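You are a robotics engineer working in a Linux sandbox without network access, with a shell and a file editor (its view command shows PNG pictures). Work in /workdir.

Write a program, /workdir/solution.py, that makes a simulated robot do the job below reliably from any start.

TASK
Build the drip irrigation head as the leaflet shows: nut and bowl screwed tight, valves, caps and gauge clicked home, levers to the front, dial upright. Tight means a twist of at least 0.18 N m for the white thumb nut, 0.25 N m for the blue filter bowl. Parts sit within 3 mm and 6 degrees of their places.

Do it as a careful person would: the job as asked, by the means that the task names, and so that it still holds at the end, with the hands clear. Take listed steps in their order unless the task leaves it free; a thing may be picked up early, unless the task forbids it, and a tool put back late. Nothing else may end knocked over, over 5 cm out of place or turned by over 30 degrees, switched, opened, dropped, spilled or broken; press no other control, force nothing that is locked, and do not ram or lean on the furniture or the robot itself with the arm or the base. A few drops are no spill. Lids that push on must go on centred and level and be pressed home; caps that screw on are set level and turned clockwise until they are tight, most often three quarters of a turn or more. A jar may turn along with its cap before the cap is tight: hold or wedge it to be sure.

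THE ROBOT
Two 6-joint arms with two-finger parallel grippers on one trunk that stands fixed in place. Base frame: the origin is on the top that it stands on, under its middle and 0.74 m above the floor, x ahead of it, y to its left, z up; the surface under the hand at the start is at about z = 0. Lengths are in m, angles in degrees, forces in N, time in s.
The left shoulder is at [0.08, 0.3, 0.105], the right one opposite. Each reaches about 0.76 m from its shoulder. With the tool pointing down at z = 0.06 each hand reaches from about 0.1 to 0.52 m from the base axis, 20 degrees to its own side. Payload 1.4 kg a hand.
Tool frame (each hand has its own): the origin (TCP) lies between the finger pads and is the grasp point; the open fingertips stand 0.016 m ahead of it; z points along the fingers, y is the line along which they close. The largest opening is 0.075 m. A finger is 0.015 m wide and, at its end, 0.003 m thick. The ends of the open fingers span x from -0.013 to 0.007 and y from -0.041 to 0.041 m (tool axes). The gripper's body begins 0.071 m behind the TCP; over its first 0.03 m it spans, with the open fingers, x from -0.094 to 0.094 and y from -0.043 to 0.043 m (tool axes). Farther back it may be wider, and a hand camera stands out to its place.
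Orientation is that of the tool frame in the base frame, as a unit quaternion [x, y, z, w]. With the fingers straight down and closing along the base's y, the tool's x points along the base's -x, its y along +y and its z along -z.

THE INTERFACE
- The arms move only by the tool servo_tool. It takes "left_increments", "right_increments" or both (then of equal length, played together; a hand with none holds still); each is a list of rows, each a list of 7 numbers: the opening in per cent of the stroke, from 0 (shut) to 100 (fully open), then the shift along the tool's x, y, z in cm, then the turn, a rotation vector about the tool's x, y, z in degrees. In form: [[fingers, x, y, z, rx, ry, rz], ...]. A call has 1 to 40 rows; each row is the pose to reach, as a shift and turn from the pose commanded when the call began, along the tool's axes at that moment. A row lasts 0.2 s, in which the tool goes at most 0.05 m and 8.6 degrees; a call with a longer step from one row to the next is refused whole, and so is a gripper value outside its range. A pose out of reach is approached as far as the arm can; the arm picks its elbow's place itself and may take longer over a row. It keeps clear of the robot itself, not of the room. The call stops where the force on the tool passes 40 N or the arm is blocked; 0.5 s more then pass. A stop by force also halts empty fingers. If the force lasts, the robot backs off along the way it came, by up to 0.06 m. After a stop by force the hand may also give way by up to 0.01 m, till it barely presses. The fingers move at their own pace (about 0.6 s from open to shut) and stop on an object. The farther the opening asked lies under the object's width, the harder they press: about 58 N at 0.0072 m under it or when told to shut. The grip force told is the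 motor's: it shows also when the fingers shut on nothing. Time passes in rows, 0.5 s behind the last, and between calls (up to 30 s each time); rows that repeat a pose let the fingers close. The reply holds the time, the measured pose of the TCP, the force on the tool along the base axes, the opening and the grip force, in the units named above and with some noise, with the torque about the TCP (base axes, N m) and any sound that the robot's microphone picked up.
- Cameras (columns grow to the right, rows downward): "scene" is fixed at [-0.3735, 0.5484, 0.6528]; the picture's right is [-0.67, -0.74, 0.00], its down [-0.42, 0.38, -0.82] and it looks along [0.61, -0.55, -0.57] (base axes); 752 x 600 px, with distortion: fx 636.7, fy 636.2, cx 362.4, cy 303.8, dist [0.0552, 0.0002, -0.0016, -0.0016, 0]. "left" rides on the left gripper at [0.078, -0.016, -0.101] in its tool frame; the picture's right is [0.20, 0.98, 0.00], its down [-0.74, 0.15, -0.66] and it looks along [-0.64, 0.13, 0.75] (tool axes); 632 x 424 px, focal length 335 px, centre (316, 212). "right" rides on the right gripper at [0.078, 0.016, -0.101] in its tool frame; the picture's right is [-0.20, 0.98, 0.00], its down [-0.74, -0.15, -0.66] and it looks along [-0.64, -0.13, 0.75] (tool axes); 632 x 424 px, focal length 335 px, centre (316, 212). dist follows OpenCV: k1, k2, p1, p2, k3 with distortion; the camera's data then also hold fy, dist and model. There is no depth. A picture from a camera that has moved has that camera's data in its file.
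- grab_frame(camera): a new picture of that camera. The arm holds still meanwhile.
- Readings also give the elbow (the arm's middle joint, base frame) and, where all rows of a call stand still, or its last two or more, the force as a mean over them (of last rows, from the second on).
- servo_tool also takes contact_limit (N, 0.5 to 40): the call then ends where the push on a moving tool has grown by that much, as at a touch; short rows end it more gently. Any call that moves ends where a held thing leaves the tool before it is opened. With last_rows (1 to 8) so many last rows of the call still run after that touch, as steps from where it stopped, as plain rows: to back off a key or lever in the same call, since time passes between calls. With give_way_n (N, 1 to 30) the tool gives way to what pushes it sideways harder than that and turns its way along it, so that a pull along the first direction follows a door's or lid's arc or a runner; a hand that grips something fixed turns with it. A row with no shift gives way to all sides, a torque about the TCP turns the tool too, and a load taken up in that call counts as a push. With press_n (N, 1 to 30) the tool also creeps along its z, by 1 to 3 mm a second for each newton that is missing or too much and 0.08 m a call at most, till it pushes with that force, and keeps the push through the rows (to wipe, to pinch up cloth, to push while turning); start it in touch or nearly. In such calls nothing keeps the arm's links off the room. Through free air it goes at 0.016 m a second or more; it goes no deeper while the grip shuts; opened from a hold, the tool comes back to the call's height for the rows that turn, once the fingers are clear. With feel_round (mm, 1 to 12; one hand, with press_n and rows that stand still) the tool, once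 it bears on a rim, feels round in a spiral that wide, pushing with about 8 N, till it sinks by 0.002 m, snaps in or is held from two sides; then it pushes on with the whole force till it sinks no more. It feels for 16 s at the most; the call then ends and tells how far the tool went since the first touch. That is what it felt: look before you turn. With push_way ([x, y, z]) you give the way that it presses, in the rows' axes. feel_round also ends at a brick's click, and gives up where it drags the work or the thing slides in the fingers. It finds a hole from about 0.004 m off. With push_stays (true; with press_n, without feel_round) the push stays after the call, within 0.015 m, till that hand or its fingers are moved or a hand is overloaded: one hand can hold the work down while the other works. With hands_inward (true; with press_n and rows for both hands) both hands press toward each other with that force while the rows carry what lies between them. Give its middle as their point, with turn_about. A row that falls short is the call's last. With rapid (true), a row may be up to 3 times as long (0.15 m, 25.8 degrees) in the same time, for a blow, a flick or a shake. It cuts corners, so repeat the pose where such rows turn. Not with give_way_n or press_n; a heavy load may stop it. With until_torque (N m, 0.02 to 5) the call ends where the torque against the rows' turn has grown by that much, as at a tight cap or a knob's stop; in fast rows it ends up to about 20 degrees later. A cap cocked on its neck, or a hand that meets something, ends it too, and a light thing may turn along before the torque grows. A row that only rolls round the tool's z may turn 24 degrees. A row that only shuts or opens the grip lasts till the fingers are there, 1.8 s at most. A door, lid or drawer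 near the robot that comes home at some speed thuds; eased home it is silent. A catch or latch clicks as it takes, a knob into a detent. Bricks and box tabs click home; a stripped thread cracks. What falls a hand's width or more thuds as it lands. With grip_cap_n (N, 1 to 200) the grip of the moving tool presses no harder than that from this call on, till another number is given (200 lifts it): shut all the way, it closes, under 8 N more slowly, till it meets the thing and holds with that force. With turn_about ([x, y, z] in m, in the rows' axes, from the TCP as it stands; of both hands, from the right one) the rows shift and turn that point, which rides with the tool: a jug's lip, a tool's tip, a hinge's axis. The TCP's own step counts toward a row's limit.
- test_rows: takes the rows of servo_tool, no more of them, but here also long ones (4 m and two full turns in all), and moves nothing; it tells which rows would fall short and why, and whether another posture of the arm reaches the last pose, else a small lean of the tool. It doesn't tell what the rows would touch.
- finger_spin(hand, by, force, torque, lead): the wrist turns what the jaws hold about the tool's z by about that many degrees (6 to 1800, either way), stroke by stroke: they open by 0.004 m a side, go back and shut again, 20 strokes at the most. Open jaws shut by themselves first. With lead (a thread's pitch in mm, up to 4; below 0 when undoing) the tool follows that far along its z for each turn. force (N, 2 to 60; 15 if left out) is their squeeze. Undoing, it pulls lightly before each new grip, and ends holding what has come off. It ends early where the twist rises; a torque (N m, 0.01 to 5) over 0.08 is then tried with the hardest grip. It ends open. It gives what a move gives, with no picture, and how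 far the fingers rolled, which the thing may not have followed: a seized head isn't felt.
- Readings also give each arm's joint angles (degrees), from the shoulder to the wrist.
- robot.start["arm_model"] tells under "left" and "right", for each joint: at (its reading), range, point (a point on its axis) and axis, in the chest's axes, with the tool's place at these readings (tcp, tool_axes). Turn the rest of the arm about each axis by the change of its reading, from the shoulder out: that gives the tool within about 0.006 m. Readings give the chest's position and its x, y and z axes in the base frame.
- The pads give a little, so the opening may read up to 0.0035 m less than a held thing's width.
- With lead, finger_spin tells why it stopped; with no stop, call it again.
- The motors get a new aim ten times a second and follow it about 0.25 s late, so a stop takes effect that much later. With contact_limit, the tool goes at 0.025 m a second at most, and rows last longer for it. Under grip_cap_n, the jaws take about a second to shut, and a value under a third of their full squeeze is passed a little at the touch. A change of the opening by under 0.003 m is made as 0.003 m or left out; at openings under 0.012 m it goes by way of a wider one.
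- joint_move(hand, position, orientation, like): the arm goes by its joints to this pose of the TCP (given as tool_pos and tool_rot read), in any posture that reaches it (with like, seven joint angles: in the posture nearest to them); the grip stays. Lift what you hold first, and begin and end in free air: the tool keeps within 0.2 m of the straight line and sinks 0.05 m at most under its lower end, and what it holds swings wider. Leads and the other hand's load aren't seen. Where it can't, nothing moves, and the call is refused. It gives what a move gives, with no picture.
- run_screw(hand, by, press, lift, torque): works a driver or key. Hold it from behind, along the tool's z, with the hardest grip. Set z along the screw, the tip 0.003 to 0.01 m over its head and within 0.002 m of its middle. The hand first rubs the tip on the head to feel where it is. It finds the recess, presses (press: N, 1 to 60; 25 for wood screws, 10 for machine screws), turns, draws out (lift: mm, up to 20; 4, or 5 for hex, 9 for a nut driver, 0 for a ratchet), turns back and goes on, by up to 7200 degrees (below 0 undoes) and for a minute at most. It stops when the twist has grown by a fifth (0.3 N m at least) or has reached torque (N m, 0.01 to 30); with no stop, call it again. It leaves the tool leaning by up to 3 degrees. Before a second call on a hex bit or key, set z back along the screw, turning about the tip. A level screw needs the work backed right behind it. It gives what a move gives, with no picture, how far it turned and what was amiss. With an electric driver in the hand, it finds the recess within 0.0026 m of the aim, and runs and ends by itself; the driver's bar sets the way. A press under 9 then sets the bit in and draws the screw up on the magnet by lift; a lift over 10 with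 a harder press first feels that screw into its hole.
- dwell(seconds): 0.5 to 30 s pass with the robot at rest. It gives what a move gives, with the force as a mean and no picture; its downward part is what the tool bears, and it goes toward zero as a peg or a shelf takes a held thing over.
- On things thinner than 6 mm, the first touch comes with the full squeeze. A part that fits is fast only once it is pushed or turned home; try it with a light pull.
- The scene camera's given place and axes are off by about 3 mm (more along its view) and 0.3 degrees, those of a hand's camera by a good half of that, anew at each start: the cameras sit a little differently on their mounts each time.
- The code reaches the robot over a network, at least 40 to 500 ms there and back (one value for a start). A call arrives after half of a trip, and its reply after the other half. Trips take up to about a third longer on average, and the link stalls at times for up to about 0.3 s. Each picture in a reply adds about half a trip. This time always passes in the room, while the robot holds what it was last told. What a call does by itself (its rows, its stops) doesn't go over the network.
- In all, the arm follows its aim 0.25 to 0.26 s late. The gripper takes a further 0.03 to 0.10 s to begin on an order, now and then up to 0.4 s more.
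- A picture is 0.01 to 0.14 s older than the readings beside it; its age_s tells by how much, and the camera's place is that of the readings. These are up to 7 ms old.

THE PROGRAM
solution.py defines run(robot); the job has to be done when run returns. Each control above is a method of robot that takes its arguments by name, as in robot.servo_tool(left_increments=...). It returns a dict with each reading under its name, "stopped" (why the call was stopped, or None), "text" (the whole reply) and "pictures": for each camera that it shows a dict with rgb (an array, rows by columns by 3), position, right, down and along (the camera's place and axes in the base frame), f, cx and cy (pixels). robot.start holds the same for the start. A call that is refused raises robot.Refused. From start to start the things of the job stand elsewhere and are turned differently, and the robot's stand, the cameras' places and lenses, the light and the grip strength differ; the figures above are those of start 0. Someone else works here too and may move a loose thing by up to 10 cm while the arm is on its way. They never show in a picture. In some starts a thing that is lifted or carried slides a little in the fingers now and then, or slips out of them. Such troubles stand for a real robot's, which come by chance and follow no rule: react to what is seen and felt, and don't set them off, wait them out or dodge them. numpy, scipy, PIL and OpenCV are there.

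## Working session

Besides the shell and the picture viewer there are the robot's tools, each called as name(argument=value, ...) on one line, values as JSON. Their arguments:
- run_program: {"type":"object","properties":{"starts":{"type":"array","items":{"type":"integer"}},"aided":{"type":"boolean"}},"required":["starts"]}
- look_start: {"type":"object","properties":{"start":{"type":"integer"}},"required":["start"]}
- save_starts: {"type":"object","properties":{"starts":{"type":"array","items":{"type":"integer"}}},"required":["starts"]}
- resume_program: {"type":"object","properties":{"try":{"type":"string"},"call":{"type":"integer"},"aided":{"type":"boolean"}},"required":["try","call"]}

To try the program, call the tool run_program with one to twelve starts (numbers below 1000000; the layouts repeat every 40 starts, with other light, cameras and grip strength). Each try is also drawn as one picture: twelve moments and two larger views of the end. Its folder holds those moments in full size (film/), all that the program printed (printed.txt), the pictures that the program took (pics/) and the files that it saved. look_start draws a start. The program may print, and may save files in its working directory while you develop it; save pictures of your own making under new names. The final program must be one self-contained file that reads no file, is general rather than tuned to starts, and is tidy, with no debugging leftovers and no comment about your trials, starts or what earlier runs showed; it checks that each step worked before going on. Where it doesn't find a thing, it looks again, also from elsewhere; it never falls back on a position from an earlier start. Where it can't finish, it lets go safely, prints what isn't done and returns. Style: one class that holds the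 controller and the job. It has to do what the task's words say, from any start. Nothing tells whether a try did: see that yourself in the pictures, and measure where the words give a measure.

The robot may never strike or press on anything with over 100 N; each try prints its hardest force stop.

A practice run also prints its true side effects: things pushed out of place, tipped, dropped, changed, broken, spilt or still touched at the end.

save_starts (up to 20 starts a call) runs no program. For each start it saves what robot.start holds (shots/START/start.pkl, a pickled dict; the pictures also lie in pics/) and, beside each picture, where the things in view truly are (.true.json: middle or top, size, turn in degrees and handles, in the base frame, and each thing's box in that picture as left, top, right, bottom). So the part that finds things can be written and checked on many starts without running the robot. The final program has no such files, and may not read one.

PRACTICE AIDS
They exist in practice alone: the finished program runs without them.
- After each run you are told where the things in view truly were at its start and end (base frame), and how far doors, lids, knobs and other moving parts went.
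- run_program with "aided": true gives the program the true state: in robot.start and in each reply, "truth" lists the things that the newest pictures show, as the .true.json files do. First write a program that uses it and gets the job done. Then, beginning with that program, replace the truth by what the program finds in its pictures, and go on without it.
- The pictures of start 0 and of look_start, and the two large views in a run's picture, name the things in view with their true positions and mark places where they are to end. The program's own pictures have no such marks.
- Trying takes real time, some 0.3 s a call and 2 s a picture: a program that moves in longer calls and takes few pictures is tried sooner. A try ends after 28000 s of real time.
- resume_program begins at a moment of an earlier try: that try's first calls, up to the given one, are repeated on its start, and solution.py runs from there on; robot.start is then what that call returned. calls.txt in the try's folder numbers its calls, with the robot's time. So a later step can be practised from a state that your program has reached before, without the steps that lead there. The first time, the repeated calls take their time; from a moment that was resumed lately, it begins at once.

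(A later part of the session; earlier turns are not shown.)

```bash
cd /workdir && sed -n 760,1130p solution.py
```

```text
        return None
    rough = angles[best] - 135 * DEG
    fine = np.angle(figures @ np.exp(8j * angles)) / 8
    return p @ pose(axes=about(2, rough + wrap(fine - rough, 45 * DEG)))


def read_barbs(view, p):
    """The head's pose, turned so that its barbs lie on dark lines that stand out; None if that is unclear."""
    if unit(view.pose[:3, 3] - p[:3, 3]) @ p[:3, 2] < 0.5:
        return None
    angles = np.arange(0, 360, 1.5) * DEG
    barbs = apply(p, 0.0078 * heading(angles + 45 * DEG) + np.arange(22, 31, 1.5)[:, None, None] * MM * Z)
    across = unit(np.cross(p[:3, 2], barbs - view.pose[:3, 3]))
    left, middle, right = (np.log(sample(view.image, project(view, barbs + k * MM * across)) + 12) for k in (-2.8, 0, 2.8))
    ridge = np.sqrt(((left - middle) * (right - middle)).mean(-1).clip(0, 0.15 ** 2))
    merit = (ridge - 0.2 * middle.mean(-1)).reshape(-1, 60).mean(0)
    merit = np.mean([np.roll(merit, k) for k in range(-6, 7)], 0)
    best = angles[merit.argmax()]
    lead = merit.max() - merit[np.abs(wrap(angles[:60] - best, 90 * DEG)) > 22 * DEG].max()
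    return p @ pose(axes=about(2, wrap(best, 90 * DEG))) if lead > 0.04 else None


def read_turn(view, kind, p):
    """The pose with the turn about the part's axis that the view shows, or None."""
    return read_dial(view, p) if kind is GAUGE else read_barbs(view, p) if kind is HEAD else p


def turned_like(p, old, share=1.0):
    """The pose, turned about its own axis by that share of the way to the old one."""
    across = old[:3, 0] @ p[:3, :3]
    return p @ pose(axes=about(2, share * np.arctan2(across[1], across[0])))


def wrong_end(view, kind, p):
    """From 0 to 1: how clearly a cap or a head shows the camera its other end than the pose has it."""
    facing = unit(view.pose[:3, 3] - apply(p, kind.middle)) @ p[:3, 2]
    level = (kind.shape[1]["centre"][2] + kind.shape[1]["half"][2]) * (facing > 0)
    circles = [radius * heading(np.arange(12) * 30 * DEG) + level * Z for radius in (0.003, 0.0098)]
    middle, rim = (np.median(np.log(sample(view.image, project(view, apply(p, circle))) + 12)) for circle in circles)
    hollow = np.clip((rim - middle - 0.1) / 0.25, 0, 1)
    return abs(hollow - (facing < 0)) * min(abs(facing) / 0.25, 1)


def judge(view, kind, guess, others):
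    """Fits a resting part near the guess, and tells how well its edges and its colours bear that out."""
    fit = fit_model(view, kind.shape, guess, resting_doubt(kind, guess, 4 * MM), others, 0, (4, 2.5, 2))
    fit.kind, fit.outline = kind, silhouette(view, placed(kind.shape, fit.pose), others, 40)
    fit.gain = gain_of(view, fit.outline)[0]
    fit.cover = fit.gain / (fit.outline.area * max((fit.outline.tints != PLAIN).sum(), 1))
    fit.merit = fit.gain * (0.25 + fit.score)
    if kind is CAP or kind is HEAD:
        fit.merit *= (1 - 0.35 * wrong_end(view, kind, fit.pose)) * (0.9 if fit.pose[2, 2] < -0.5 else 1)
    fit.quality = fit.score * fit.outline.share ** 2 / length(fit.pose[:3, 3] - view.pose[:3, 3])
    return fit


def find_ring(view, guesses, others):
    """The best fit of the ring near any of the guesses."""
    doubt = spread(np.array([1.2, 1.2, 2]) * MM, np.array([4, 4, 0.01]) * DEG)
    rough = sorted((fit_model(view, RING.shape, guess, doubt, others, 0, (4,)) for guess in guesses), key=lambda fit: -fit.score)
    return max((fit_model(view, RING.shape, fit.pose, doubt, others, 0, (3, 2, 2)) for fit in rough[:6]), key=lambda fit: fit.score)


def guesses_at(view, kind, pixel, size, stations, others):
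    """The likeliest poses of a part that shows at that pixel: at its stations, or resting on the bench."""
    trials = []
    scale = view.f / length(on_plane(view, pixel, 0.015) - view.pose[:3, 3])
    reach = 0.3 * max(kind.height, kind.width) * scale + 0.25 * size
    shifts = lattice(*[np.linspace(-reach, reach, 15)] * 2)
    spins = np.arange(0, 360 / kind.turns, 20) * DEG if kind.turns and kind is not GAUGE else np.zeros(1)
    for rest in kind.rests:
        height = apply(rest, kind.middle)[2]
        found = []
        for yaw in spins if abs(rest[2, 2]) > 0.95 else np.arange(0, 360, 20) * DEG:
            p = pose(on_plane(view, pixel, height) * [1, 1, 0], about(2, yaw)) @ rest
            gains = gain_of(view, silhouette(view, placed(kind.shape, p), others[:0], 20), shifts)
            best = on_plane(view, pixel + shifts[gains.argmax()], height)
            if distance_to(others, best[None])[0] > 0:
                found.append((gains.max(), pose(best * [1, 1, 0], about(2, yaw)) @ rest))
        trials += sorted(found, key=lambda trial: -trial[0])[:1 if abs(rest[2, 2]) > 0.95 else 3]
    shifts *= (3 if kind.racked or kind is RING else 0.009 * scale) / reach
    for station in stations:
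        middle = apply(station, kind.middle)
        if length(project(view, middle) - pixel) < kind.height * scale + size:
            found = station @ pose(axes=about(2, spins))
            gains = np.array([gain_of(view, silhouette(view, placed(kind.shape, p), others), shifts) for p in found])
            spin, shift = np.unravel_index((gains * (1 - 0.002 * length(shifts))).argmax(), gains.shape)
            best = on_plane(view, project(view, middle) + shifts[shift], middle[2])
            trials.append((1.15 * gains[spin, shift], shifted(found[spin], best - middle)))
    return trials


def mark_explained(view, shape):
    """Takes the pixels that a part shows at out of the further search."""
    outline = silhouette(view, shape, shape[:0], 60)
    mask = np.zeros(view.unexplained.shape, np.uint8)
    for x, y in np.rint(outline.pixels).astype(int):
        cv2.circle(mask, (x, y), 2 + int(np.sqrt(outline.area)), 1, -1)
    view.unexplained &= mask == 0
    view.gains[:, mask > 0] = np.minimum(view.gains[:, mask > 0], 0)


def find_parts(view, kinds, stations, others, wanted=lambda point: True):
    """Fits of the parts that explain the patches of colour which are still unexplained."""
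    found = []
    for tint in dict.fromkeys(tint_of(COLOURS[kind.colour]) for kind in kinds):
        rivals = [kind for kind in kinds if tint_of(COLOURS[kind.colour]) == tint]
        tried = np.zeros(view.unexplained.shape, bool)
        for _ in range(14):
            patches = np.uint8((view.gains[tint] > 0.6) & (view.misfits[tint] < 4) & view.unexplained & ~tried)
            patches = cv2.morphologyEx(patches, cv2.MORPH_OPEN, np.ones((2, 2)))
            _, labels, stats, centres = cv2.connectedComponentsWithStats(patches)
            spots = on_plane(view, centres, 0.015)
            areas = stats[:, 4] * (length(spots - view.pose[:3, 3]) / view.f) ** 2
            areas *= [number > 0 and area > 6e-5 and wanted(spot) for number, (area, spot) in enumerate(zip(areas, spots))]
            if not areas.any():
                break
            best = areas.argmax()
            trials = [(gain, kind, p) for kind in rivals
                      for gain, p in guesses_at(view, kind, centres[best], stats[best, 2:4].max(), stations(kind), others)]
            trials.sort(key=lambda trial: -trial[0])
            fits = [judge(view, kind, p, others) for gain, kind, p in trials[:6] if gain > 0.75 * trials[0][0] > 0]
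            fit = max(fits, key=lambda fit: fit.merit, default=None)
            if fit is not None and fit.score > 0.35 and fit.cover > 0.45 and fit.outline.share > 0.45 and fit.outline.whole > 0.62:
                found.append(fit)
                mark_explained(view, placed(fit.kind.shape, fit.pose))
                others = joined(others, placed(fit.kind.shape, fit.pose))
            else:
                tried |= labels == best
    return found


# ---------------------------------------------------------------- the arms

JOINT_AXES = (2, 1, 1, 1, 0, 2)
LINKS = np.array([[20, 0, 0], [0, 0, 264], [-60, 0, 245], [0, 0, 74], [0, 0, 0], [44, 0, 166.3]]) * MM
LOWEST = np.array([-120, -80, 14, -87, -85, -117]) * DEG
HIGHEST = np.array([120, 110, 172, 87, 85, 117]) * DEG
EASY_RANGE = np.array([[-116, -42, 35, -83, -81, -113], [116, 106, 168, 83, 81, 113]]) * DEG
STIFFNESS = np.array([80, 80, 80, 10, 10, 10.0])
FRICTION = np.array([0.35, 0.9, 0.85, 0.65, 0.6, 0.55]) * DEG
RUN_UP = np.array([0.6, 1.0, 1.0, 1.0, 0.8, 0.8]) * DEG
BACKLASH = 0.15 * DEG
FLEX = 0.3 * MM
STROKE = 0.075
PADS = np.array([0, 0, 8]) * MM
TIPS = np.array([0, 0, 13.3]) * MM
FINGERTIP_BALLS = 18
GUARD_ROOM = 0.013
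SLANT = 0.3
SPINS = np.arange(0, 360, 15) * DEG
SEEK = np.vstack([np.zeros((2, 3)), 0.002 * heading(np.arange(5) * 144 * DEG)])

# How far the truth may lie from the readings: the joints' zeros, sag, play and scale, then the places of
# the arm's foot and of its camera. What they leave unexplained changes from posture to posture.
ERROR_SPREAD = np.r_[np.array([1.2, 1.5, 1.5, 2.5, 2.5, 3]) * DEG, np.array([0.01, 0.1, 0.1, 0.4, 0.4, 0.4]) * DEG,
                     np.full(6, 0.15 * DEG), np.full(6, 0.002), np.array([8, 8, 4]) * MM, np.array([0.7, 0.7, 1]) * DEG,
                     np.full(3, 1.7 * MM), np.full(3, 0.2 * DEG)]
UNEXPLAINED = spread([0.5 * MM] * 3, [0.12 * DEG] * 3)


def forward(base, q):
    """Tool poses for the joint angles, with a point on each joint's axis and its direction."""
    point, axes, points, ways = np.broadcast_to(base, q.shape[:-1] + (3,)), np.eye(3), [], []
    for joint, axis in enumerate(JOINT_AXES):
        axes = axes @ about(axis, q[..., joint])
        points.append(point)
        ways.append(axes[..., axis])
        point = point + axes @ LINKS[joint]
    return pose(point, axes), np.stack(points, -2), np.stack(ways, -2)


def backward(base, tool):
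    """Joint angles for tool poses, elbow up. A pose out of reach gives a stretched arm."""
    axes = tool[..., :3, :3]
    wrist = tool[..., :3, 3] - axes @ LINKS[5] - base
    yaw = np.arctan2(wrist[..., 1], wrist[..., 0])
    local = about(2, -yaw) @ axes
    pitch = np.arctan2(local[..., 0, 2], local[..., 2, 2]) % (2 * np.pi)
    out = length(wrist[..., :2]) - LINKS[0, 0] - LINKS[3, 2] * np.sin(pitch)
    up = wrist[..., 2] - LINKS[3, 2] * np.cos(pitch)
    upper, fore = length(LINKS[1:3])
    bend = np.arccos(np.clip((out ** 2 + up ** 2 - upper ** 2 - fore ** 2) / (2 * upper * fore), -1, 1))
    shoulder = np.arctan2(out, up) - np.arctan2(fore * np.sin(bend), upper + fore * np.cos(bend))
    elbow = bend - np.arctan2(LINKS[2, 0], LINKS[2, 2])
    return np.stack([yaw, shoulder, elbow, pitch - shoulder - elbow, -np.arcsin(np.clip(local[..., 1, 2], -1, 1)),
                     np.arctan2(local[..., 1, 0], local[..., 1, 1])], -1)


def jacobian(base, q, pivot=None):
    """Twist about the pivot, or about the tool, that a turn of each joint makes."""
    tool, points, ways = forward(base, q)
    pivot = tool[..., :3, 3] if pivot is None else pivot
    return np.swapaxes(np.concatenate([np.cross(ways, pivot[..., None, :] - points), ways], -1), -1, -2)


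def raised(q, angle):
    """The posture with the shoulder turned up by that angle, and no joint near the end of its range."""
    return np.clip(q - angle * np.eye(6)[1], *EASY_RANGE)


def parked_posture(arm, swing=55 * DEG):
    return np.array([swing * arm.side, -20 * DEG, 100 * DEG, 70 * DEG, 0, 0])


def room_in_joints(q):
    """Angle that is left to the nearest end of a joint's range."""
    return np.minimum(q - LOWEST, HIGHEST - q).min(-1) - np.maximum(35 * DEG - q[..., 2], 0)


def error_causes(q, play):
    """What each joint's error grows with: nothing, its load, its last way of turning and its angle."""
    tool, points, ways = forward(np.zeros(3), q)
    centres = np.stack([points[..., 1, :], points[..., 1:3, :].mean(-2), points[..., 2:4, :].mean(-2),
                        points[..., 3, :], points[..., 4, :], points[..., 5, :] + 0.07 * tool[..., :3, 2]], -2)
    masses = np.array([0, 1.5, 1.0, 0.45, 0.4, 0.7])[:, None]
    beyond = np.cumsum((masses * centres)[..., ::-1, :], -2)[..., ::-1, :] - np.cumsum(masses[::-1], 0)[::-1] * points
    load = (np.cross(beyond, -9.81 * Z) * ways).sum(-1)
    return np.stack([np.ones_like(q), load, play + 0 * q, q - np.array([0, 30, 90, 50, 0, 0]) * DEG], -2)


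def true_angles(errors, q, play):
    return q + (errors[:24].reshape(4, 6) * error_causes(q, play)).sum(-2)


def camera_model(arm, q, play, pivot):
    """Camera poses by the arm's error model, and the twist about the pivot that each error adds."""
    angles = true_angles(arm.errors, q, play)
    tool = motion(arm.base, arm.errors[24:30]) @ forward(arm.base, angles)[0]
    camera = tool @ nudged(arm.mount, arm.errors[30:])
    by_joint = jacobian(arm.base, angles, pivot)[..., None, :] * error_causes(q, play)[..., None, :, :]
    slopes = [by_joint.reshape(q.shape[:-1] + (6, 24))]
    for origin, axes in ((arm.base, np.eye(3) + 0 * tool[..., :3, :3]), (camera[..., :3, 3], tool[..., :3, :3])):
        swing = np.cross(axes, (pivot - origin)[..., None], axis=-2)
        slopes += [np.concatenate([axes, 0 * axes], -2), np.concatenate([swing, axes], -2)]
    return camera, np.concatenate(slopes, -1)


def calibrate(arm):
    """Fits the arm's error model to all that its camera has seen of the fixtures."""
    q, play, pivot, guess, information, pull = (np.array(column) for column in zip(*arm.sightings))
    blur = np.linalg.inv(np.eye(6) + information @ UNEXPLAINED)
    weight, prior = blur @ information, np.diag(ERROR_SPREAD ** -2.0)
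    for _ in range(3):
        camera, slopes = camera_model(arm, q, play, pivot)
        drift = twist_between(pose(pivot), camera @ inverse(guess) @ pose(pivot))
        left = pull - np.einsum("nij,nj->ni", information, drift)
        force = np.einsum("nij,nj->ni", blur, left)
        strain = np.einsum("ni,nij,nj->n", force, np.linalg.pinv(weight, 1e-9), force)
        trust = 1 / (1 + strain / 30) if len(q) > 3 else np.ones(len(q))
        trust[-1] = max(trust[-1], 0.3)
        arm.doubt = np.linalg.inv(prior + np.einsum("n,nia,nij,njb->ab", trust, slopes, weight, slopes, optimize=True))
        step = arm.doubt @ (np.einsum("n,nia,ni->a", trust, slopes, force) - prior @ arm.errors)
        arm.errors = arm.errors + step
    rest = np.linalg.solve(information[-1] + np.linalg.inv(UNEXPLAINED), left[-1] - information[-1] @ slopes[-1] @ step)
    arm.local = SimpleNamespace(q=q[-1], pivot=pivot[-1], twist=rest)


def hand_balls(gap, side):
    """Balls (x, y, z and radius, in the tool frame) that cover the fingers, the gripper and its camera."""
    finger = [(x, y, z, r) for z, y, r, xs in ((12.5, 1.5, 1.5, (-5, 0, 5.5)), (5, 2, 2.5, (-10, -3, 4.5)),
                                              (-4, 3, 3.5, (-17, -7, 3.5)), (-18, 4.5, 5, (-26, -12, 2)),
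                                              (-34, 7.5, 8, (-36, -18, -1)), (-52, 11, 11.5, (-48, -26, -4)))
              for x in xs]
    balls = [(x, sign * (y + gap / 2 / MM), z, r) for x, y, z, r in finger for sign in (-1, 1)]
    balls += [(x, y, -82, 16) for x in (-79, -47, -14) for y in (-28, 0, 28)]
    balls += [(-95, y, -68, 10) for y in (-36, -12, 12, 36)]
    balls += [(-44, 0, z, 36) for z in (-110, -140)]
    balls += [(80, -16 * side, -104, 21), (48, -11 * side, -108, 12), (20, -6 * side, -108, 12)]
    return np.array(balls) * MM


def link_balls(points):
    """Centres and radii of balls that cover the arm from its upper link to its wrist."""
    shares = ((1, 0.7, 42), (2, 0, 52), (2, 0.33, 45), (2, 0.66, 40), (3, 0, 46), (4, 0, 58))
    centres = [points[..., k, :] + share * (points[..., k + 1, :] - points[..., k, :]) for k, share, _ in shares]
    return np.stack(centres, -2), np.array([radius for _, _, radius in shares]) * MM


def guard_room(arm, other, q, gap):
    """How far the postures lie from those that the robot refuses, as it keeps clear of itself in a coarse way."""
    tools, points, _ = forward(arm.base, q)
    half = gap / 2 / MM
    hand = [(x, sign * y, z, r) for x, y, z, r in ((-8, half - 2.5, -14, 43), (-3, half + 14.5, -61, 39), (-58, 33, -64, 58))
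            for sign in (-1, 1)]
    hand = np.array(hand + [(83, -19 * arm.side, -116, 40)]) * MM
    centres = np.concatenate([apply(tools, hand[:, :3]), points[:, 3:5], points[:, 2:4].mean(1, keepdims=True)], 1)
    feet = joined(*[placed(block((-13, 13), (-83, 83), (-50, 50), "black"), pose(one.base * [1, 1, 0])) for one in (arm, other)])
    parked = forward(other.base, parked_posture(other))[1]
    room = np.min([distance_to(feet, centres.reshape(-1, 3), 0.13).reshape(len(q), -1),
                   distance_to_line(0 * Z, 0.03 * Z, centres) - 0.027,
                   distance_to_line(0.07 * Z, 0.75 * Z - 0.3 * X, centres) - 0.012,
                   distance_to_line(parked[1], parked[2], centres) - 0.032,
                   distance_to_line(parked[2], parked[4], centres) - 0.08], 0) - np.r_[hand[:, 3], 0.06, 0.079, 0.06]
    own = distance_to_line(points[:, 1], points[:, 2], centres[:, :len(hand)]) - 0.021 - hand[:, 3]
    wrist_out = ((points[:, 4] - arm.base) * heading(q[:, 0])).sum(1)
    return np.min([room.min(1), own.min(1), wrist_out - 0.05], 0) - 0.002


def hull_planes(points):
    planes = ConvexHull(np.array(points) * MM).equations
    return planes[np.unique(planes.round(4), axis=0, return_index=True)[1]]


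def hand_screens(tool, gap):
    """The fingers and their carriage as convex sets of planes: what they hide from the hand's camera."""
    levels = ((17.5, (-8, 9), 4.5), (-12, (-31, 9), 9), (-55, (-62, 9), 26), (-72, (-62, 9), 28))
    screens = [hull_planes([(x, y, z) for x in (-95, 8) for y in (-75, 75) for z in (-61, -92)])]
    for sign in (-1, 1):
        for section in (levels[:2], levels[1:]):
            screens.append(hull_planes([(x, sign * (gap / 2 / MM + y), z)
                                        for z, xs, thick in section for x in xs for y in (-1.5, thick)]))
    return [planes @ inverse(tool) for planes in screens]


def load_balls(kind, grasp):
    heights = np.arange(0.003, kind.height, 0.015)
    radius = kind.shape["half"][:, :2].max()
    return np.c_[apply(grasp, np.outer(heights, Z)), np.full(len(heights), max(radius, 0.014))]


def grasps_of(kind):
    """Tool poses in the part's frame, by their turn about its axis and their tilt, and what speaks against each.

    The fingers close across the part's axis, or on the ends of a short part. The ring is taken by its wall,
    with either finger inside.
    """
    if kind is RING:
        sides = pose(np.outer([1, -1], 0.026 * Y) - TIPS)
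        return pose(0.004 * Z, about(2, SPINS) @ about(1, np.pi))[:, None] @ sides, np.zeros((len(SPINS), 2))
    spin, tilt = lattice(SPINS, np.arange(-175, 181, 5) * DEG).T
    beyond = 0.0015 + 0.006 * np.abs(np.cos(tilt)) + 0.007 * np.abs(np.sin(tilt))
    height = np.where(np.cos(tilt) >= 0, np.maximum(kind.grip, kind.free[0] + beyond),
                      np.minimum(kind.grip, kind.free[1] - beyond))
    tools = pose(np.outer(height, Z), about(2, spin) @ about(1, np.pi - tilt)) @ pose(-PADS)
    balls = hand_balls(kind.width + 0.008, 0)
    room = distance_to(kind.shape, apply(tools, balls[:, :3]).reshape(-1, 3)).reshape(len(tools), -1) - balls[:, 3]
    costs = np.where(room.min(1) > 0, 2 * np.maximum(1 - room.min(1) / 0.003, 0), np.inf)
    costs += 1.5 * kind.lever * (1 - np.cos(spin))
    tools, costs = tools.reshape(len(SPINS), -1, 4, 4), costs.reshape(len(SPINS), -1)
    if kind.height > 0.04:
        return tools, costs
    endwise = pose(kind.middle, about(2, SPINS)[:, None] @ about(0, np.array([-90, 90]) * DEG)) @ pose(-PADS)
    return np.concatenate([tools, endwise], 1), np.c_[costs, np.full((len(SPINS), 2), 3.0)]


def span_of(kind, grasp):
    """How thick the part is between the fingers."""
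    return kind.height if abs(grasp[2, 1]) > 0.7 and kind is not RING else kind.width


def opening_for(kind, grasp):
    return 0.022 if kind is RING else min(span_of(kind, grasp) + 0.014, STROKE)


def centred(kind, held):
    """A part's pose in the tool frame once the closing fingers have lined it up."""
    if kind is RING:
        return shifted(held, (np.sign(held[1, 3]) * 0.0265 - held[1, 3]) * Y)
    axis = held[:3, 2]
    endwise = abs(axis[1]) > 0.7
    aligned = unit(axis * ([0, 1, 0] if endwise else [1, 0, 1]))
    pinched = held[:3, 3] + axis * (kind.height / 2 if endwise else (PADS - held[:3, 3]) @ axis)
    return motion(pinched, np.r_[-pinched[1] * Y, np.cross(axis, aligned)]) @ held


def make_place(kind, p, rims=(), final=False, pushed=False, drop=0.0):
    """Where a part can rest, with the heights of the rims that it passes on its way there and the turns it may not have."""
    fits = np.array([lowest_point(placed(kind.shape, p @ pose(axes=about(2, spin)))) > -0.002 for spin in SPINS])
    if final and kind.turns:
        fits = np.arange(len(SPINS)) % (len(SPINS) // kind.turns) == 0
```

```bash
cd /workdir && sed -n 1130,1540p solution.py
```

```text
        fits = np.arange(len(SPINS)) % (len(SPINS) // kind.turns) == 0
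    return SimpleNamespace(kind=kind, pose=shifted(p, drop * Z), rims=list(rims), final=final, pushed=pushed,
                           barred=np.where(fits, 0.5 * drop / MM, np.inf), rise=max([0.02] + [rim + 0.008 - p[2, 3] for rim in rims]))


# ---------------------------------------------------------------- the controller and the job

class Trouble(Exception):
    """A step that did not work."""


class Assembler:
    """Drives both arms, keeps a picture of the bench and works through the leaflet."""

    def __init__(self, robot):
        self.robot = robot
        self.random = np.random.default_rng(1)
        self.arms = [self.make_arm("left", 1), self.make_arm("right", -1)]
        self.bench = None
        self.leaflet = joined()
        self.seats = []
        self.parts = []
        self.grasps = {kind.name: grasps_of(kind) for kind in KINDS}
        self.busy = self.arms[0]
        self.last_seen = None
        self.trying = None
        self.failed = []
        self.places_used = []
        self.snaps = 0
        self.read(robot.start)
        for arm in self.arms:
            arm.aim, arm.home = arm.q.copy(), arm.q.copy()

    # ------------------------------------------------------------ readings and the arms' true places

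    def make_arm(self, name, side):
        start = self.robot.start
        shoulder = np.array(start["arm_model"][name]["point"])
        base = np.array(start["chest position"]) + np.r_[shoulder[0, :2], shoulder[1, 2]]
        tool = pose(start[name + "_tool_pos"], Rotation.from_quat(start[name + "_tool_rot"]).as_matrix())
        view = make_view(start["pictures"][name])
        view.screens = hand_screens(tool, STROKE)
        view.window = cv2.erode(np.uint8(~hidden_by(view, joined())), np.ones((41, 41)), borderValue=0)
        return SimpleNamespace(
            name=name, side=side, base=base, mount=inverse(tool) @ view.pose, first_view=view,
            errors=np.zeros(len(ERROR_SPREAD)), doubt=spread(ERROR_SPREAD), sightings=[], local=None,
            q=None, aim=None, home=None, lags=np.outer([-1, 1], FRICTION), way=np.zeros(6), play=np.zeros(6),
            astray=False, gap=STROKE, opening=STROKE, load=None)

    def read(self, reply):
        """Takes in the readings; the tool's pose refines the coarser joint angles."""
        weights = np.r_[[1 / (0.1 * MM)] * 3, [1 / (0.06 * DEG)] * 3]
        for arm in self.arms:
            angles = np.delete(reply[arm.name + "_joint angles"], 2) - np.array([0, 0, 0, 0, 90, 0])
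            q = angles * DEG * [-arm.side, 1, 1, 1, -arm.side, -arm.side]
            tool = pose(reply[arm.name + "_tool_pos"], Rotation.from_quat(reply[arm.name + "_tool_rot"]).as_matrix())
            slopes = weights[:, None] * jacobian(arm.base, q)
            miss = weights * twist_between(forward(arm.base, q)[0], tool)
            q = q + np.linalg.solve(slopes.T @ slopes + np.eye(6) / (0.035 * DEG) ** 2, slopes.T @ miss)
            if arm.q is not None:
                arm.play = np.clip(arm.play + (q - arm.q) / BACKLASH, -1, 1)
            arm.q, arm.gap = q, reply[arm.name + "_finger_gap"]
            arm.push, arm.twist = reply[arm.name + "_ft_force"][2], reply[arm.name + "_wrist_torque"][2]
        self.snaps += "snap" in str(reply.get("heard"))
        return reply

    @staticmethod
    def correction(arm, q):
        """The change of frame from the plain model to the truth, with what the last picture has added."""
        stand = motion(arm.base, arm.errors[24:30])
        if arm.local is None:
            return stand
        away = length((np.reshape(q, (-1, 6))[0] - arm.local.q) * [1.5, 1.5, 1.5, 1, 1, 1])
        return motion(arm.local.pivot, arm.local.twist * np.exp(-(away / 0.9) ** 2)) @ stand

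    def tool_of(self, arm, q=None):
        """Where the tool truly is, now or at those joint readings."""
        q = arm.q if q is None else q
        return self.correction(arm, q) @ forward(arm.base, true_angles(arm.errors, q, arm.play))[0]

    def angles_for(self, arm, tools):
        """The joint readings at which the tool truly is at those poses."""
        q = backward(arm.base, tools)
        for _ in range(2):
            plain = backward(arm.base, inverse(self.correction(arm, q)) @ tools)
            q = plain - (true_angles(arm.errors, q, arm.play) - q)
        return q

    # ------------------------------------------------------------ room to move

    def other(self, arm):
        return self.arms[arm is self.arms[0]]

    def frame(self):
        """The robot's mast and the feet of its arms. They stand as far off as the hands are in their first posture."""
        shift = np.mean([self.tool_of(arm, arm.home) - forward(arm.base, arm.home)[0] for arm in self.arms], 0)[:3, 3]
        feet = [placed(ARM_FOOT, pose(arm.base * [1, 1, 0])) for arm in self.arms]
        return placed(joined(MAST, *feet), pose(shift * [1, 1, 0]))

    @staticmethod
    def arm_solids(arm, q):
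        """The arm's links and then its hand."""
        stand = motion(arm.base, arm.errors[24:30])
        tool, points, _ = forward(arm.base, true_angles(arm.errors, q, arm.play))
        links = [beam(points[k] - 0.04 * unit(points[k + 1] - points[k]),
                      points[k + 1] + 0.04 * unit(points[k + 1] - points[k]), radius)
                 for k, radius in ((1, 52), (2, 60), (3, 62))]
        return placed(joined(*links, placed(HAND, tool)), stand)

    def fixed_solids(self):
        fitted = [placed(part.kind.shape, part.pose) for part in self.parts if part.fitted]
        return joined(placed(FIXTURES, self.bench), *fitted)

    def loose_parts(self, kind=None):
        return [part for part in self.parts if not part.fitted and (kind is None or part.kind is kind)]

    def loose_solids(self, but=None):
        return joined(*[placed(part.kind.shape, part.pose) for part in self.loose_parts() if part is not but])

    def obstacles(self, arm, but=None, parked=False):
        """All that the arm has to keep clear of, with the other arm where it is or as it is when parked."""
        other = self.other(arm)
        things = joined() if self.bench is None else joined(self.fixed_solids(), self.loose_solids(but), self.leaflet)
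        return joined(things, self.frame(), self.arm_solids(other, parked_posture(other) if parked else other.q))

    def rooms(self, arm, q, solids, gap, load=None, floor=0.0):
        """Distance from each ball of the arm, in each of the postures, to the solids, the bench and itself.

        The last column holds the room that the robot's own guard leaves.
        """
        q = np.reshape(q, (-1, 6))
        tools, points, _ = forward(arm.base, true_angles(arm.errors, q, arm.play))
        stand = motion(arm.base, arm.errors[24:30])
        hand = hand_balls(gap, arm.side) if load is None else np.vstack([hand_balls(gap, arm.side), load])
        links, link_radii = link_balls(apply(stand, points))
        centres = np.concatenate([apply(stand @ tools, hand[:, :3]), links], 1)
        room = distance_to(solids, centres.reshape(-1, 3)).reshape(centres.shape[:2])
        room = np.minimum(room, centres[..., 2] - floor)
        upper = apply(stand, points[:, 1]), apply(stand, points[:, 2])
        room[:, :len(hand)] = np.minimum(room[:, :len(hand)], distance_to_line(*upper, centres[:, :len(hand)]) - 0.03)
        return np.c_[room - np.r_[hand[:, 3], link_radii], guard_room(arm, self.other(arm), q, gap)]

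    def route(self, arm, goal):
        """Postures that lead to the goal through free air, if possible high over all that stands on the bench."""
        solids = self.obstacles(arm)
        load = None if arm.load is None else load_balls(arm.load.kind, arm.load.grasp)
        gap = max(arm.gap, arm.opening)
        ends = np.array([arm.q, goal])
        end_room = self.rooms(arm, ends, solids, gap, load, 0.03).min(1)
        end_points = forward(arm.base, ends)[0][:, :3, 3]

        def shortfall(path):
            corners = np.array([arm.q] + path)
            steps = np.concatenate([np.linspace(a, b, 2 + int(np.abs(b - a).max() / (2.5 * DEG)))
                                    for a, b in zip(corners, corners[1:])])
            points = forward(arm.base, steps)[0][:, :3, 3]
            away = points[:, None] - end_points
            wanted = np.minimum((end_room - 0.002 + 0.2 * length(away)).min(1), 0.025)
            height = np.minimum((end_points[:, 2] - 0.015 + length(away[..., :2])).min(1), 0.17)
            return max((wanted - self.rooms(arm, steps, solids, gap, load, 0.03).min(1)).max(),
                       0.02 * (height - points[:, 2]).max())

        paths = [[goal]] + [[raised(arm.q, a * DEG), raised(goal, b * DEG), goal] for a, b in
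                            ((8, 8), (18, 18), (8, 25), (25, 8), (30, 30), (45, 45))]
        for _ in range(40):
            vias = [raised(q, self.random.uniform(0, 45) * DEG) + self.random.normal(0, 15 * DEG, 6) for q in ends]
            paths.append([*np.clip(vias, *EASY_RANGE), goal])
        least = np.inf, None
        for path in paths:
            missing = shortfall(path)
            if missing <= 0:
                return path
            least = min(least, (missing, path), key=lambda pair: pair[0])
        if least[0] > 0.01:
            raise Trouble("there is no free way for the %s arm" % arm.name)
        return least[1]

    # ------------------------------------------------------------ moving

    def order(self, control, **arguments):
        try:
            return self.read(getattr(self.robot, control)(**arguments))
        except self.robot.Refused as refusal:
            raise Trouble("the robot refused a move (%s)" % refusal) from refusal

    def drive(self, arm, aims, pace=1.0, hold=1, **options):
        """Plays joint aims as rows of the tool, and returns the last reply."""
        steps, last = [], arm.aim
        for aim in np.clip(aims, LOWEST - 0.8 * DEG, HIGHEST + 0.8 * DEG):
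            tools = forward(arm.base, np.linspace(last, aim, 9))[0]
            twists = twist_between(tools[:-1], tools[1:])
            rows = 8 * max(length(twists[:, :3]).max() / 0.044, length(twists[:, 3:]).max() / (8 * DEG))
            steps += list(np.linspace(last, aim, 2 + int(rows / pace))[1:])
            last = aim
        steps += [last] * hold
        for first in range(0, len(steps), 40):
            chunk = np.array(steps[first:first + 40])
            moves = inverse(forward(arm.base, arm.aim)[0]) @ forward(arm.base, chunk)[0]
            rows = np.c_[np.full(len(chunk), 100 * arm.opening / STROKE), moves[:, :3, 3] * 100,
                         turn_vector(moves[:, :3, :3]) / DEG]
            reply = self.order("servo_tool", **{arm.name + "_increments": rows.tolist()}, **options)
            arm.aim = chunk[-1]
            short = "out of reach" in reply["text"]
            if reply["stopped"] or short:
                arm.aim, arm.way, arm.astray = arm.q.copy(), np.zeros(6), True
            if arm.load is not None and arm.gap < min(0.4 * arm.load.gap, 0.006):
                name, arm.load, self.last_seen = arm.load.kind.name, None, self.tool_of(arm)[:3, 3] * [1, 1, 0]
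                raise Trouble("the %s slipped out of the fingers" % name)
            if reply["stopped"]:
                break
            if short:
                self.failed += [self.trying] * 2 * (self.trying is not None)
                self.resume_control(arm)
                raise Trouble("the %s arm fell short" % arm.name)
        return reply

    def follow(self, arm, path, pace=1.0, hold=1, touching=False, **options):
        """Goes through the postures, leading each joint by as much as its friction holds it back.

        A lead changes in a row of its own, except where the robot takes the way of a turn from the rows.
        """
        aims, start, last, lead, turned_at = [], arm.q, arm.q, arm.aim - arm.q, arm.q
        for q in path:
            moving = np.abs(q - last) > 0.03 * DEG
            way = np.where(moving, np.sign(q - last), arm.way)
            turned_at = np.where(way != arm.way, last, turned_at)
            new_lead = np.where(moving, np.where(way > 0, arm.lags[1], arm.lags[0]), lead)
            if np.abs(q - last).max() < 15 * DEG and np.abs(new_lead - lead).max() > 0.4 * DEG and not options:
                aims.append(last + new_lead)
            aims.append(q + new_lead)
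            last, lead, arm.way = q, new_lead, way
        reply = self.drive(arm, aims, pace, hold, **options)
        moved = (arm.q - turned_at) * arm.way
        arm.play = np.where(moved > 2 * BACKLASH, arm.way, arm.play)
        if not touching and not reply["stopped"]:
            lag = np.clip((arm.aim - arm.q) * arm.way, 0.2 * FRICTION, 2.6 * FRICTION) * arm.way
            running = moved > np.where(turned_at == start, 0.25, 3) * DEG
            for row, sign in enumerate((-1, 1)):
                learnt = (arm.way == sign) & (running | (np.abs(lag) > np.abs(arm.lags[row])))
                arm.lags[row] = np.where(learnt, lag, arm.lags[row])
        return reply

    def travel(self, arm, goal, opening=None):
        """Goes to that posture through free air. Fingers that are to open wider are first drawn clear."""
        if opening is not None:
            gaps = np.arange(opening, arm.gap, -0.004)
            if any(self.rooms(arm, arm.q, self.obstacles(arm), gap).min() < 0.004 for gap in gaps):
                self.draw_back(arm)
            arm.opening = opening
        self.resume_control(arm)
        reply = self.follow(arm, self.route(arm, goal), hold=2)
        if reply["stopped"] or np.abs(arm.q - goal).max() > 8 * DEG:
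            raise Trouble("the %s arm was held up on its way" % arm.name)
        self.resume_control(arm)

    def line_to(self, arm, goal, point, start=None):
        """Postures that take the tool's point straight to where the goal has it."""
        start = (self.tool_of(arm) if start is None else start) @ pose(point)
        twist = twist_between(start, goal @ pose(point))
        count = 1 + int(max(length(twist[:3]) / 0.012, length(twist[3:]) / (4 * DEG)))
        return [self.leaning(arm, nudged(start, twist * (k + 1) / count) @ pose(-point), point) for k in range(count)]

    def glide(self, arm, goal, point=PADS, pace=0.35, touching=False):
        reply = self.follow(arm, self.line_to(arm, goal, point), pace, 2, touching)
        if reply["stopped"] and not touching:
            raise Trouble("the %s hand ran into something" % arm.name)

    def with_elbow_still(self, arm, q, point, place):
        """The posture near q that has the tool's point at that place.

        A joint at rest sticks and then jumps. With the elbow still, these jumps don't throw the tool aside.
        """
        q = q.copy()
        for _ in range(3):
            now = apply(self.tool_of(arm, q), point)
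            q[[0, 1, 3]] += np.linalg.solve(jacobian(arm.base, q, now)[:3, [0, 1, 3]], place - now)
        return q

    def approach(self, arm, goal, point, height, within):
        """Brings the tool's point that high over its place at the goal, all joints taking a short run-up."""
        place = apply(goal, point) + height * Z
        q = self.with_elbow_still(arm, self.angles_for(arm, goal), point, place)
        before = self.angles_for(arm, shifted(self.tool_of(arm, q), 0.008 * Z))
        run_up = np.where(q >= before, 1, -1) * np.maximum(np.abs(q - before), RUN_UP)
        run_up[[0, 4, 5]] = np.where(np.abs(q - before) < RUN_UP / 2, RUN_UP, run_up)[[0, 4, 5]]
        path = self.line_to(arm, self.tool_of(arm, q - run_up), point)[:-1] + [q - run_up, q - 0.5 * run_up, q]
        if self.follow(arm, path, 0.5, hold=2)["stopped"]:
            raise Trouble("the %s hand ran into something" % arm.name)
        self.trim(arm, point, place, within)

    def sink(self, arm, point, place, then=(), touching=True):
        """Lowers the tool's point to the place with the elbow still, and goes on through the postures then."""
        now = apply(self.tool_of(arm), point)
        path = [self.with_elbow_still(arm, arm.q, point, now + share * (place - now)) for share in (0.5, 1)]
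        return self.follow(arm, path + list(then), 0.25, 2, touching)

    def trim(self, arm, point, place, within):
        """Moves the tool's point sideways over the place, by the two joints that run smoothly enough for that."""
        for _ in range(4):
            now = apply(self.tool_of(arm), point)
            if length((place - now)[:2]) < within:
                return
            step = np.zeros(6)
            step[[0, 3]] = np.linalg.lstsq(jacobian(arm.base, arm.q, now)[:2, [0, 3]], (place - now)[:2], rcond=None)[0]
            step = np.clip(step, -1.2 * DEG, 1.2 * DEG)
            turned = (np.abs(step) > 0.06 * DEG) & (np.sign(step) != arm.way)
            arm.way = np.where(turned, np.sign(step), arm.way)
            lead = np.where(turned, 0.8 * np.where(step > 0, arm.lags[1], arm.lags[0]), arm.aim - arm.q)
            self.drive(arm, [arm.q + step + lead], hold=2)

    def press(self, arm, rest, point, force):
        """Leads the joints beyond the aim rest by as much as pushes the tool's point down with that force."""
        lead = jacobian(arm.base, arm.q, apply(self.tool_of(arm), point))[:3].T @ (-force * Z) / STIFFNESS
        return self.drive(arm, [rest + lead], 0.25, hold=2)

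    def relax(self, arm, hold=1):
        """Takes all push off the tool."""
        self.drive(arm, [arm.q], hold=hold)
        arm.way = np.zeros(6)

    def leaning(self, arm, tool, point):
        """Joint readings that bring the point where that pose has it, with the tool leaning if it has to."""
        pivot = apply(tool, point)
        axis = np.cross(unit((pivot - arm.base) * [1, 1, 0]), Z)
        q = self.angles_for(arm, np.array([motion(pivot, np.r_[0, 0, 0, lean * DEG * axis]) @ tool
                                           for lean in range(0, 40, 2)]))
        return q[np.argmax(np.minimum(room_in_joints(q * [0, 1, 1, 1, 0, 0]), 1.5 * DEG))]

    def guard_room_at(self, arm, tools):
        return guard_room(arm, self.other(arm), self.angles_for(arm, tools), arm.opening)

    def lifted(self, arm, tool, shift):
        """The tool's pose after that shift, and as far aside as the robot's guard asks for and the bench allows."""
        aside = np.vstack([0 * Z] + [far * length(shift) * heading(SPINS[::2]) for far in (0.15, 0.3, 0.5, 0.75)])
        tools = shifted(tool, shift + aside)
        if self.guard_room_at(arm, tools[:1])[0] > GUARD_ROOM:
            return tools[0]
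        rooms = self.rooms(arm, self.angles_for(arm, tools), self.obstacles(arm, parked=True), arm.opening)
        free = rooms[:, :-1].min(1)
        merits = np.minimum(rooms[:, -1], GUARD_ROOM) + 2 * np.minimum(free, min(free[0], 0.005)) - 0.2 * length(aside)
        return tools[merits.argmax()]

    def drawn_back(self, arm, tool):
        """The tool's pose a hand's width up and back, from where its camera sees the place that it was at."""
        return self.lifted(arm, tool, 0.02 * Z + 0.038 * unit(Z - tool[:3, 2]))

    def set_fingers(self, arm, opening, rows=2, **options):
        arm.opening = float(np.clip(opening, 0, STROKE))
        return self.drive(arm, [arm.aim], hold=rows - 1, **options)

    def resume_control(self, arm):
        """Makes the aim of an arm that was stopped known again, if the robot can take its posture by the joints."""
        if not arm.astray:
            return
        goal = np.clip(arm.q, LOWEST, HIGHEST)
        tool = forward(arm.base, goal)[0]
        with suppress(Trouble):
            self.order("joint_move", hand=arm.name, position=tool[:3, 3].tolist(),
                       orientation=Rotation.from_matrix(tool[:3, :3]).as_quat().tolist())
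            arm.aim, arm.way, arm.astray = goal, np.zeros(6), False

    # ------------------------------------------------------------ looking

    def aim_view(self, arm, view, camera):
        view.pose = camera
        view.screens = hand_screens(camera @ inverse(nudged(arm.mount, arm.errors[30:])), arm.gap)

    def look(self, arm):
        """A picture by the hand's camera, whose place is found from the fixtures that it shows."""
        reply = self.robot.grab_frame(camera=arm.name)
        view = make_view(reply["pictures"][arm.name])
        arm.q = backward(arm.base, view.pose @ inverse(arm.mount))
        guess = self.tool_of(arm) @ nudged(arm.mount, arm.errors[30:])
        pivot = guess[:3, 3] + 0.15 * guess[:3, 2]
        slopes = camera_model(arm, arm.q, arm.play, pivot)[1]
        doubt = 2 * (slopes @ arm.doubt @ slopes.T + UNEXPLAINED)
        self.aim_view(arm, view, guess)
        shape = placed(self.fixed_solids(), pose(-pivot))
        view.robot = joined(self.frame(), self.arm_solids(arm, arm.q)[:1], self.arm_solids(self.other(arm), self.other(arm).q))
        others = joined(self.loose_solids(), view.robot, self.leaflet)
        if arm.load is not None:
            others = joined(others, placed(arm.load.kind.shape, self.tool_of(arm) @ arm.load.grasp))
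        reach = 2.5 * view.f * (np.sqrt(np.trace(doubt[3:, 3:])) + np.sqrt(np.trace(doubt[:3, :3])) / 0.25) / 2
        reach = int(np.clip(reach, 6, 66))
        fits = []
        for roll in (0, -3.5, 3.5) if reach > 30 else (0,):
            start = pose(pivot, turn(roll * DEG * guess[:3, 2]))
            fit = fit_model(view, shape, start, doubt, others, reach, (10, 6, 4, 2.5, 2) if reach > 12 else (4, 2.5, 2))
            fits.append((fit, start))
        fit, start = max(fits, key=lambda pair: pair[0].score)
        view.anchored = fit.score > 0.42 and fit.count > 60 and fit.surprise < 6
        if view.anchored:
            pull = -(fit.information + np.linalg.inv(doubt)) @ fit.drift
            arm.sightings.append((arm.q, arm.play, pivot, pose(pivot) @ inverse(start) @ guess, fit.information, pull))
            calibrate(arm)
            self.aim_view(arm, view, self.tool_of(arm) @ nudged(arm.mount, arm.errors[30:]))
        return view

    def surroundings(self, view, but=None):
        """All that the view may show beside that part."""
        return joined(self.fixed_solids(), self.loose_solids(but), view.robot, self.leaflet)

    def viewpoints(self, arm, points):
        """Postures high over the bench, and which of the points the camera sees well from each."""
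        q = self.random.uniform(np.array([-115, -35, 45, 35, -35, -110]) * DEG,
                                np.array([115, 45, 125, 86, 35, 110]) * DEG, (12000, 6))
        tools = forward(arm.base, q)[0]
        cameras = tools @ arm.mount
        keep = (tools[:, 2, 3] > 0.2) & (cameras[:, 2, 3] < 0.42) & (cameras[:, 2, 2] < -0.45)
        keep &= (arm.side * tools[:, 1, 3] > -0.05) & (np.abs(tools[:, 1, 3] - self.bench[1, 3]) < 0.7)
        q, cameras = q[keep], cameras[keep]
```

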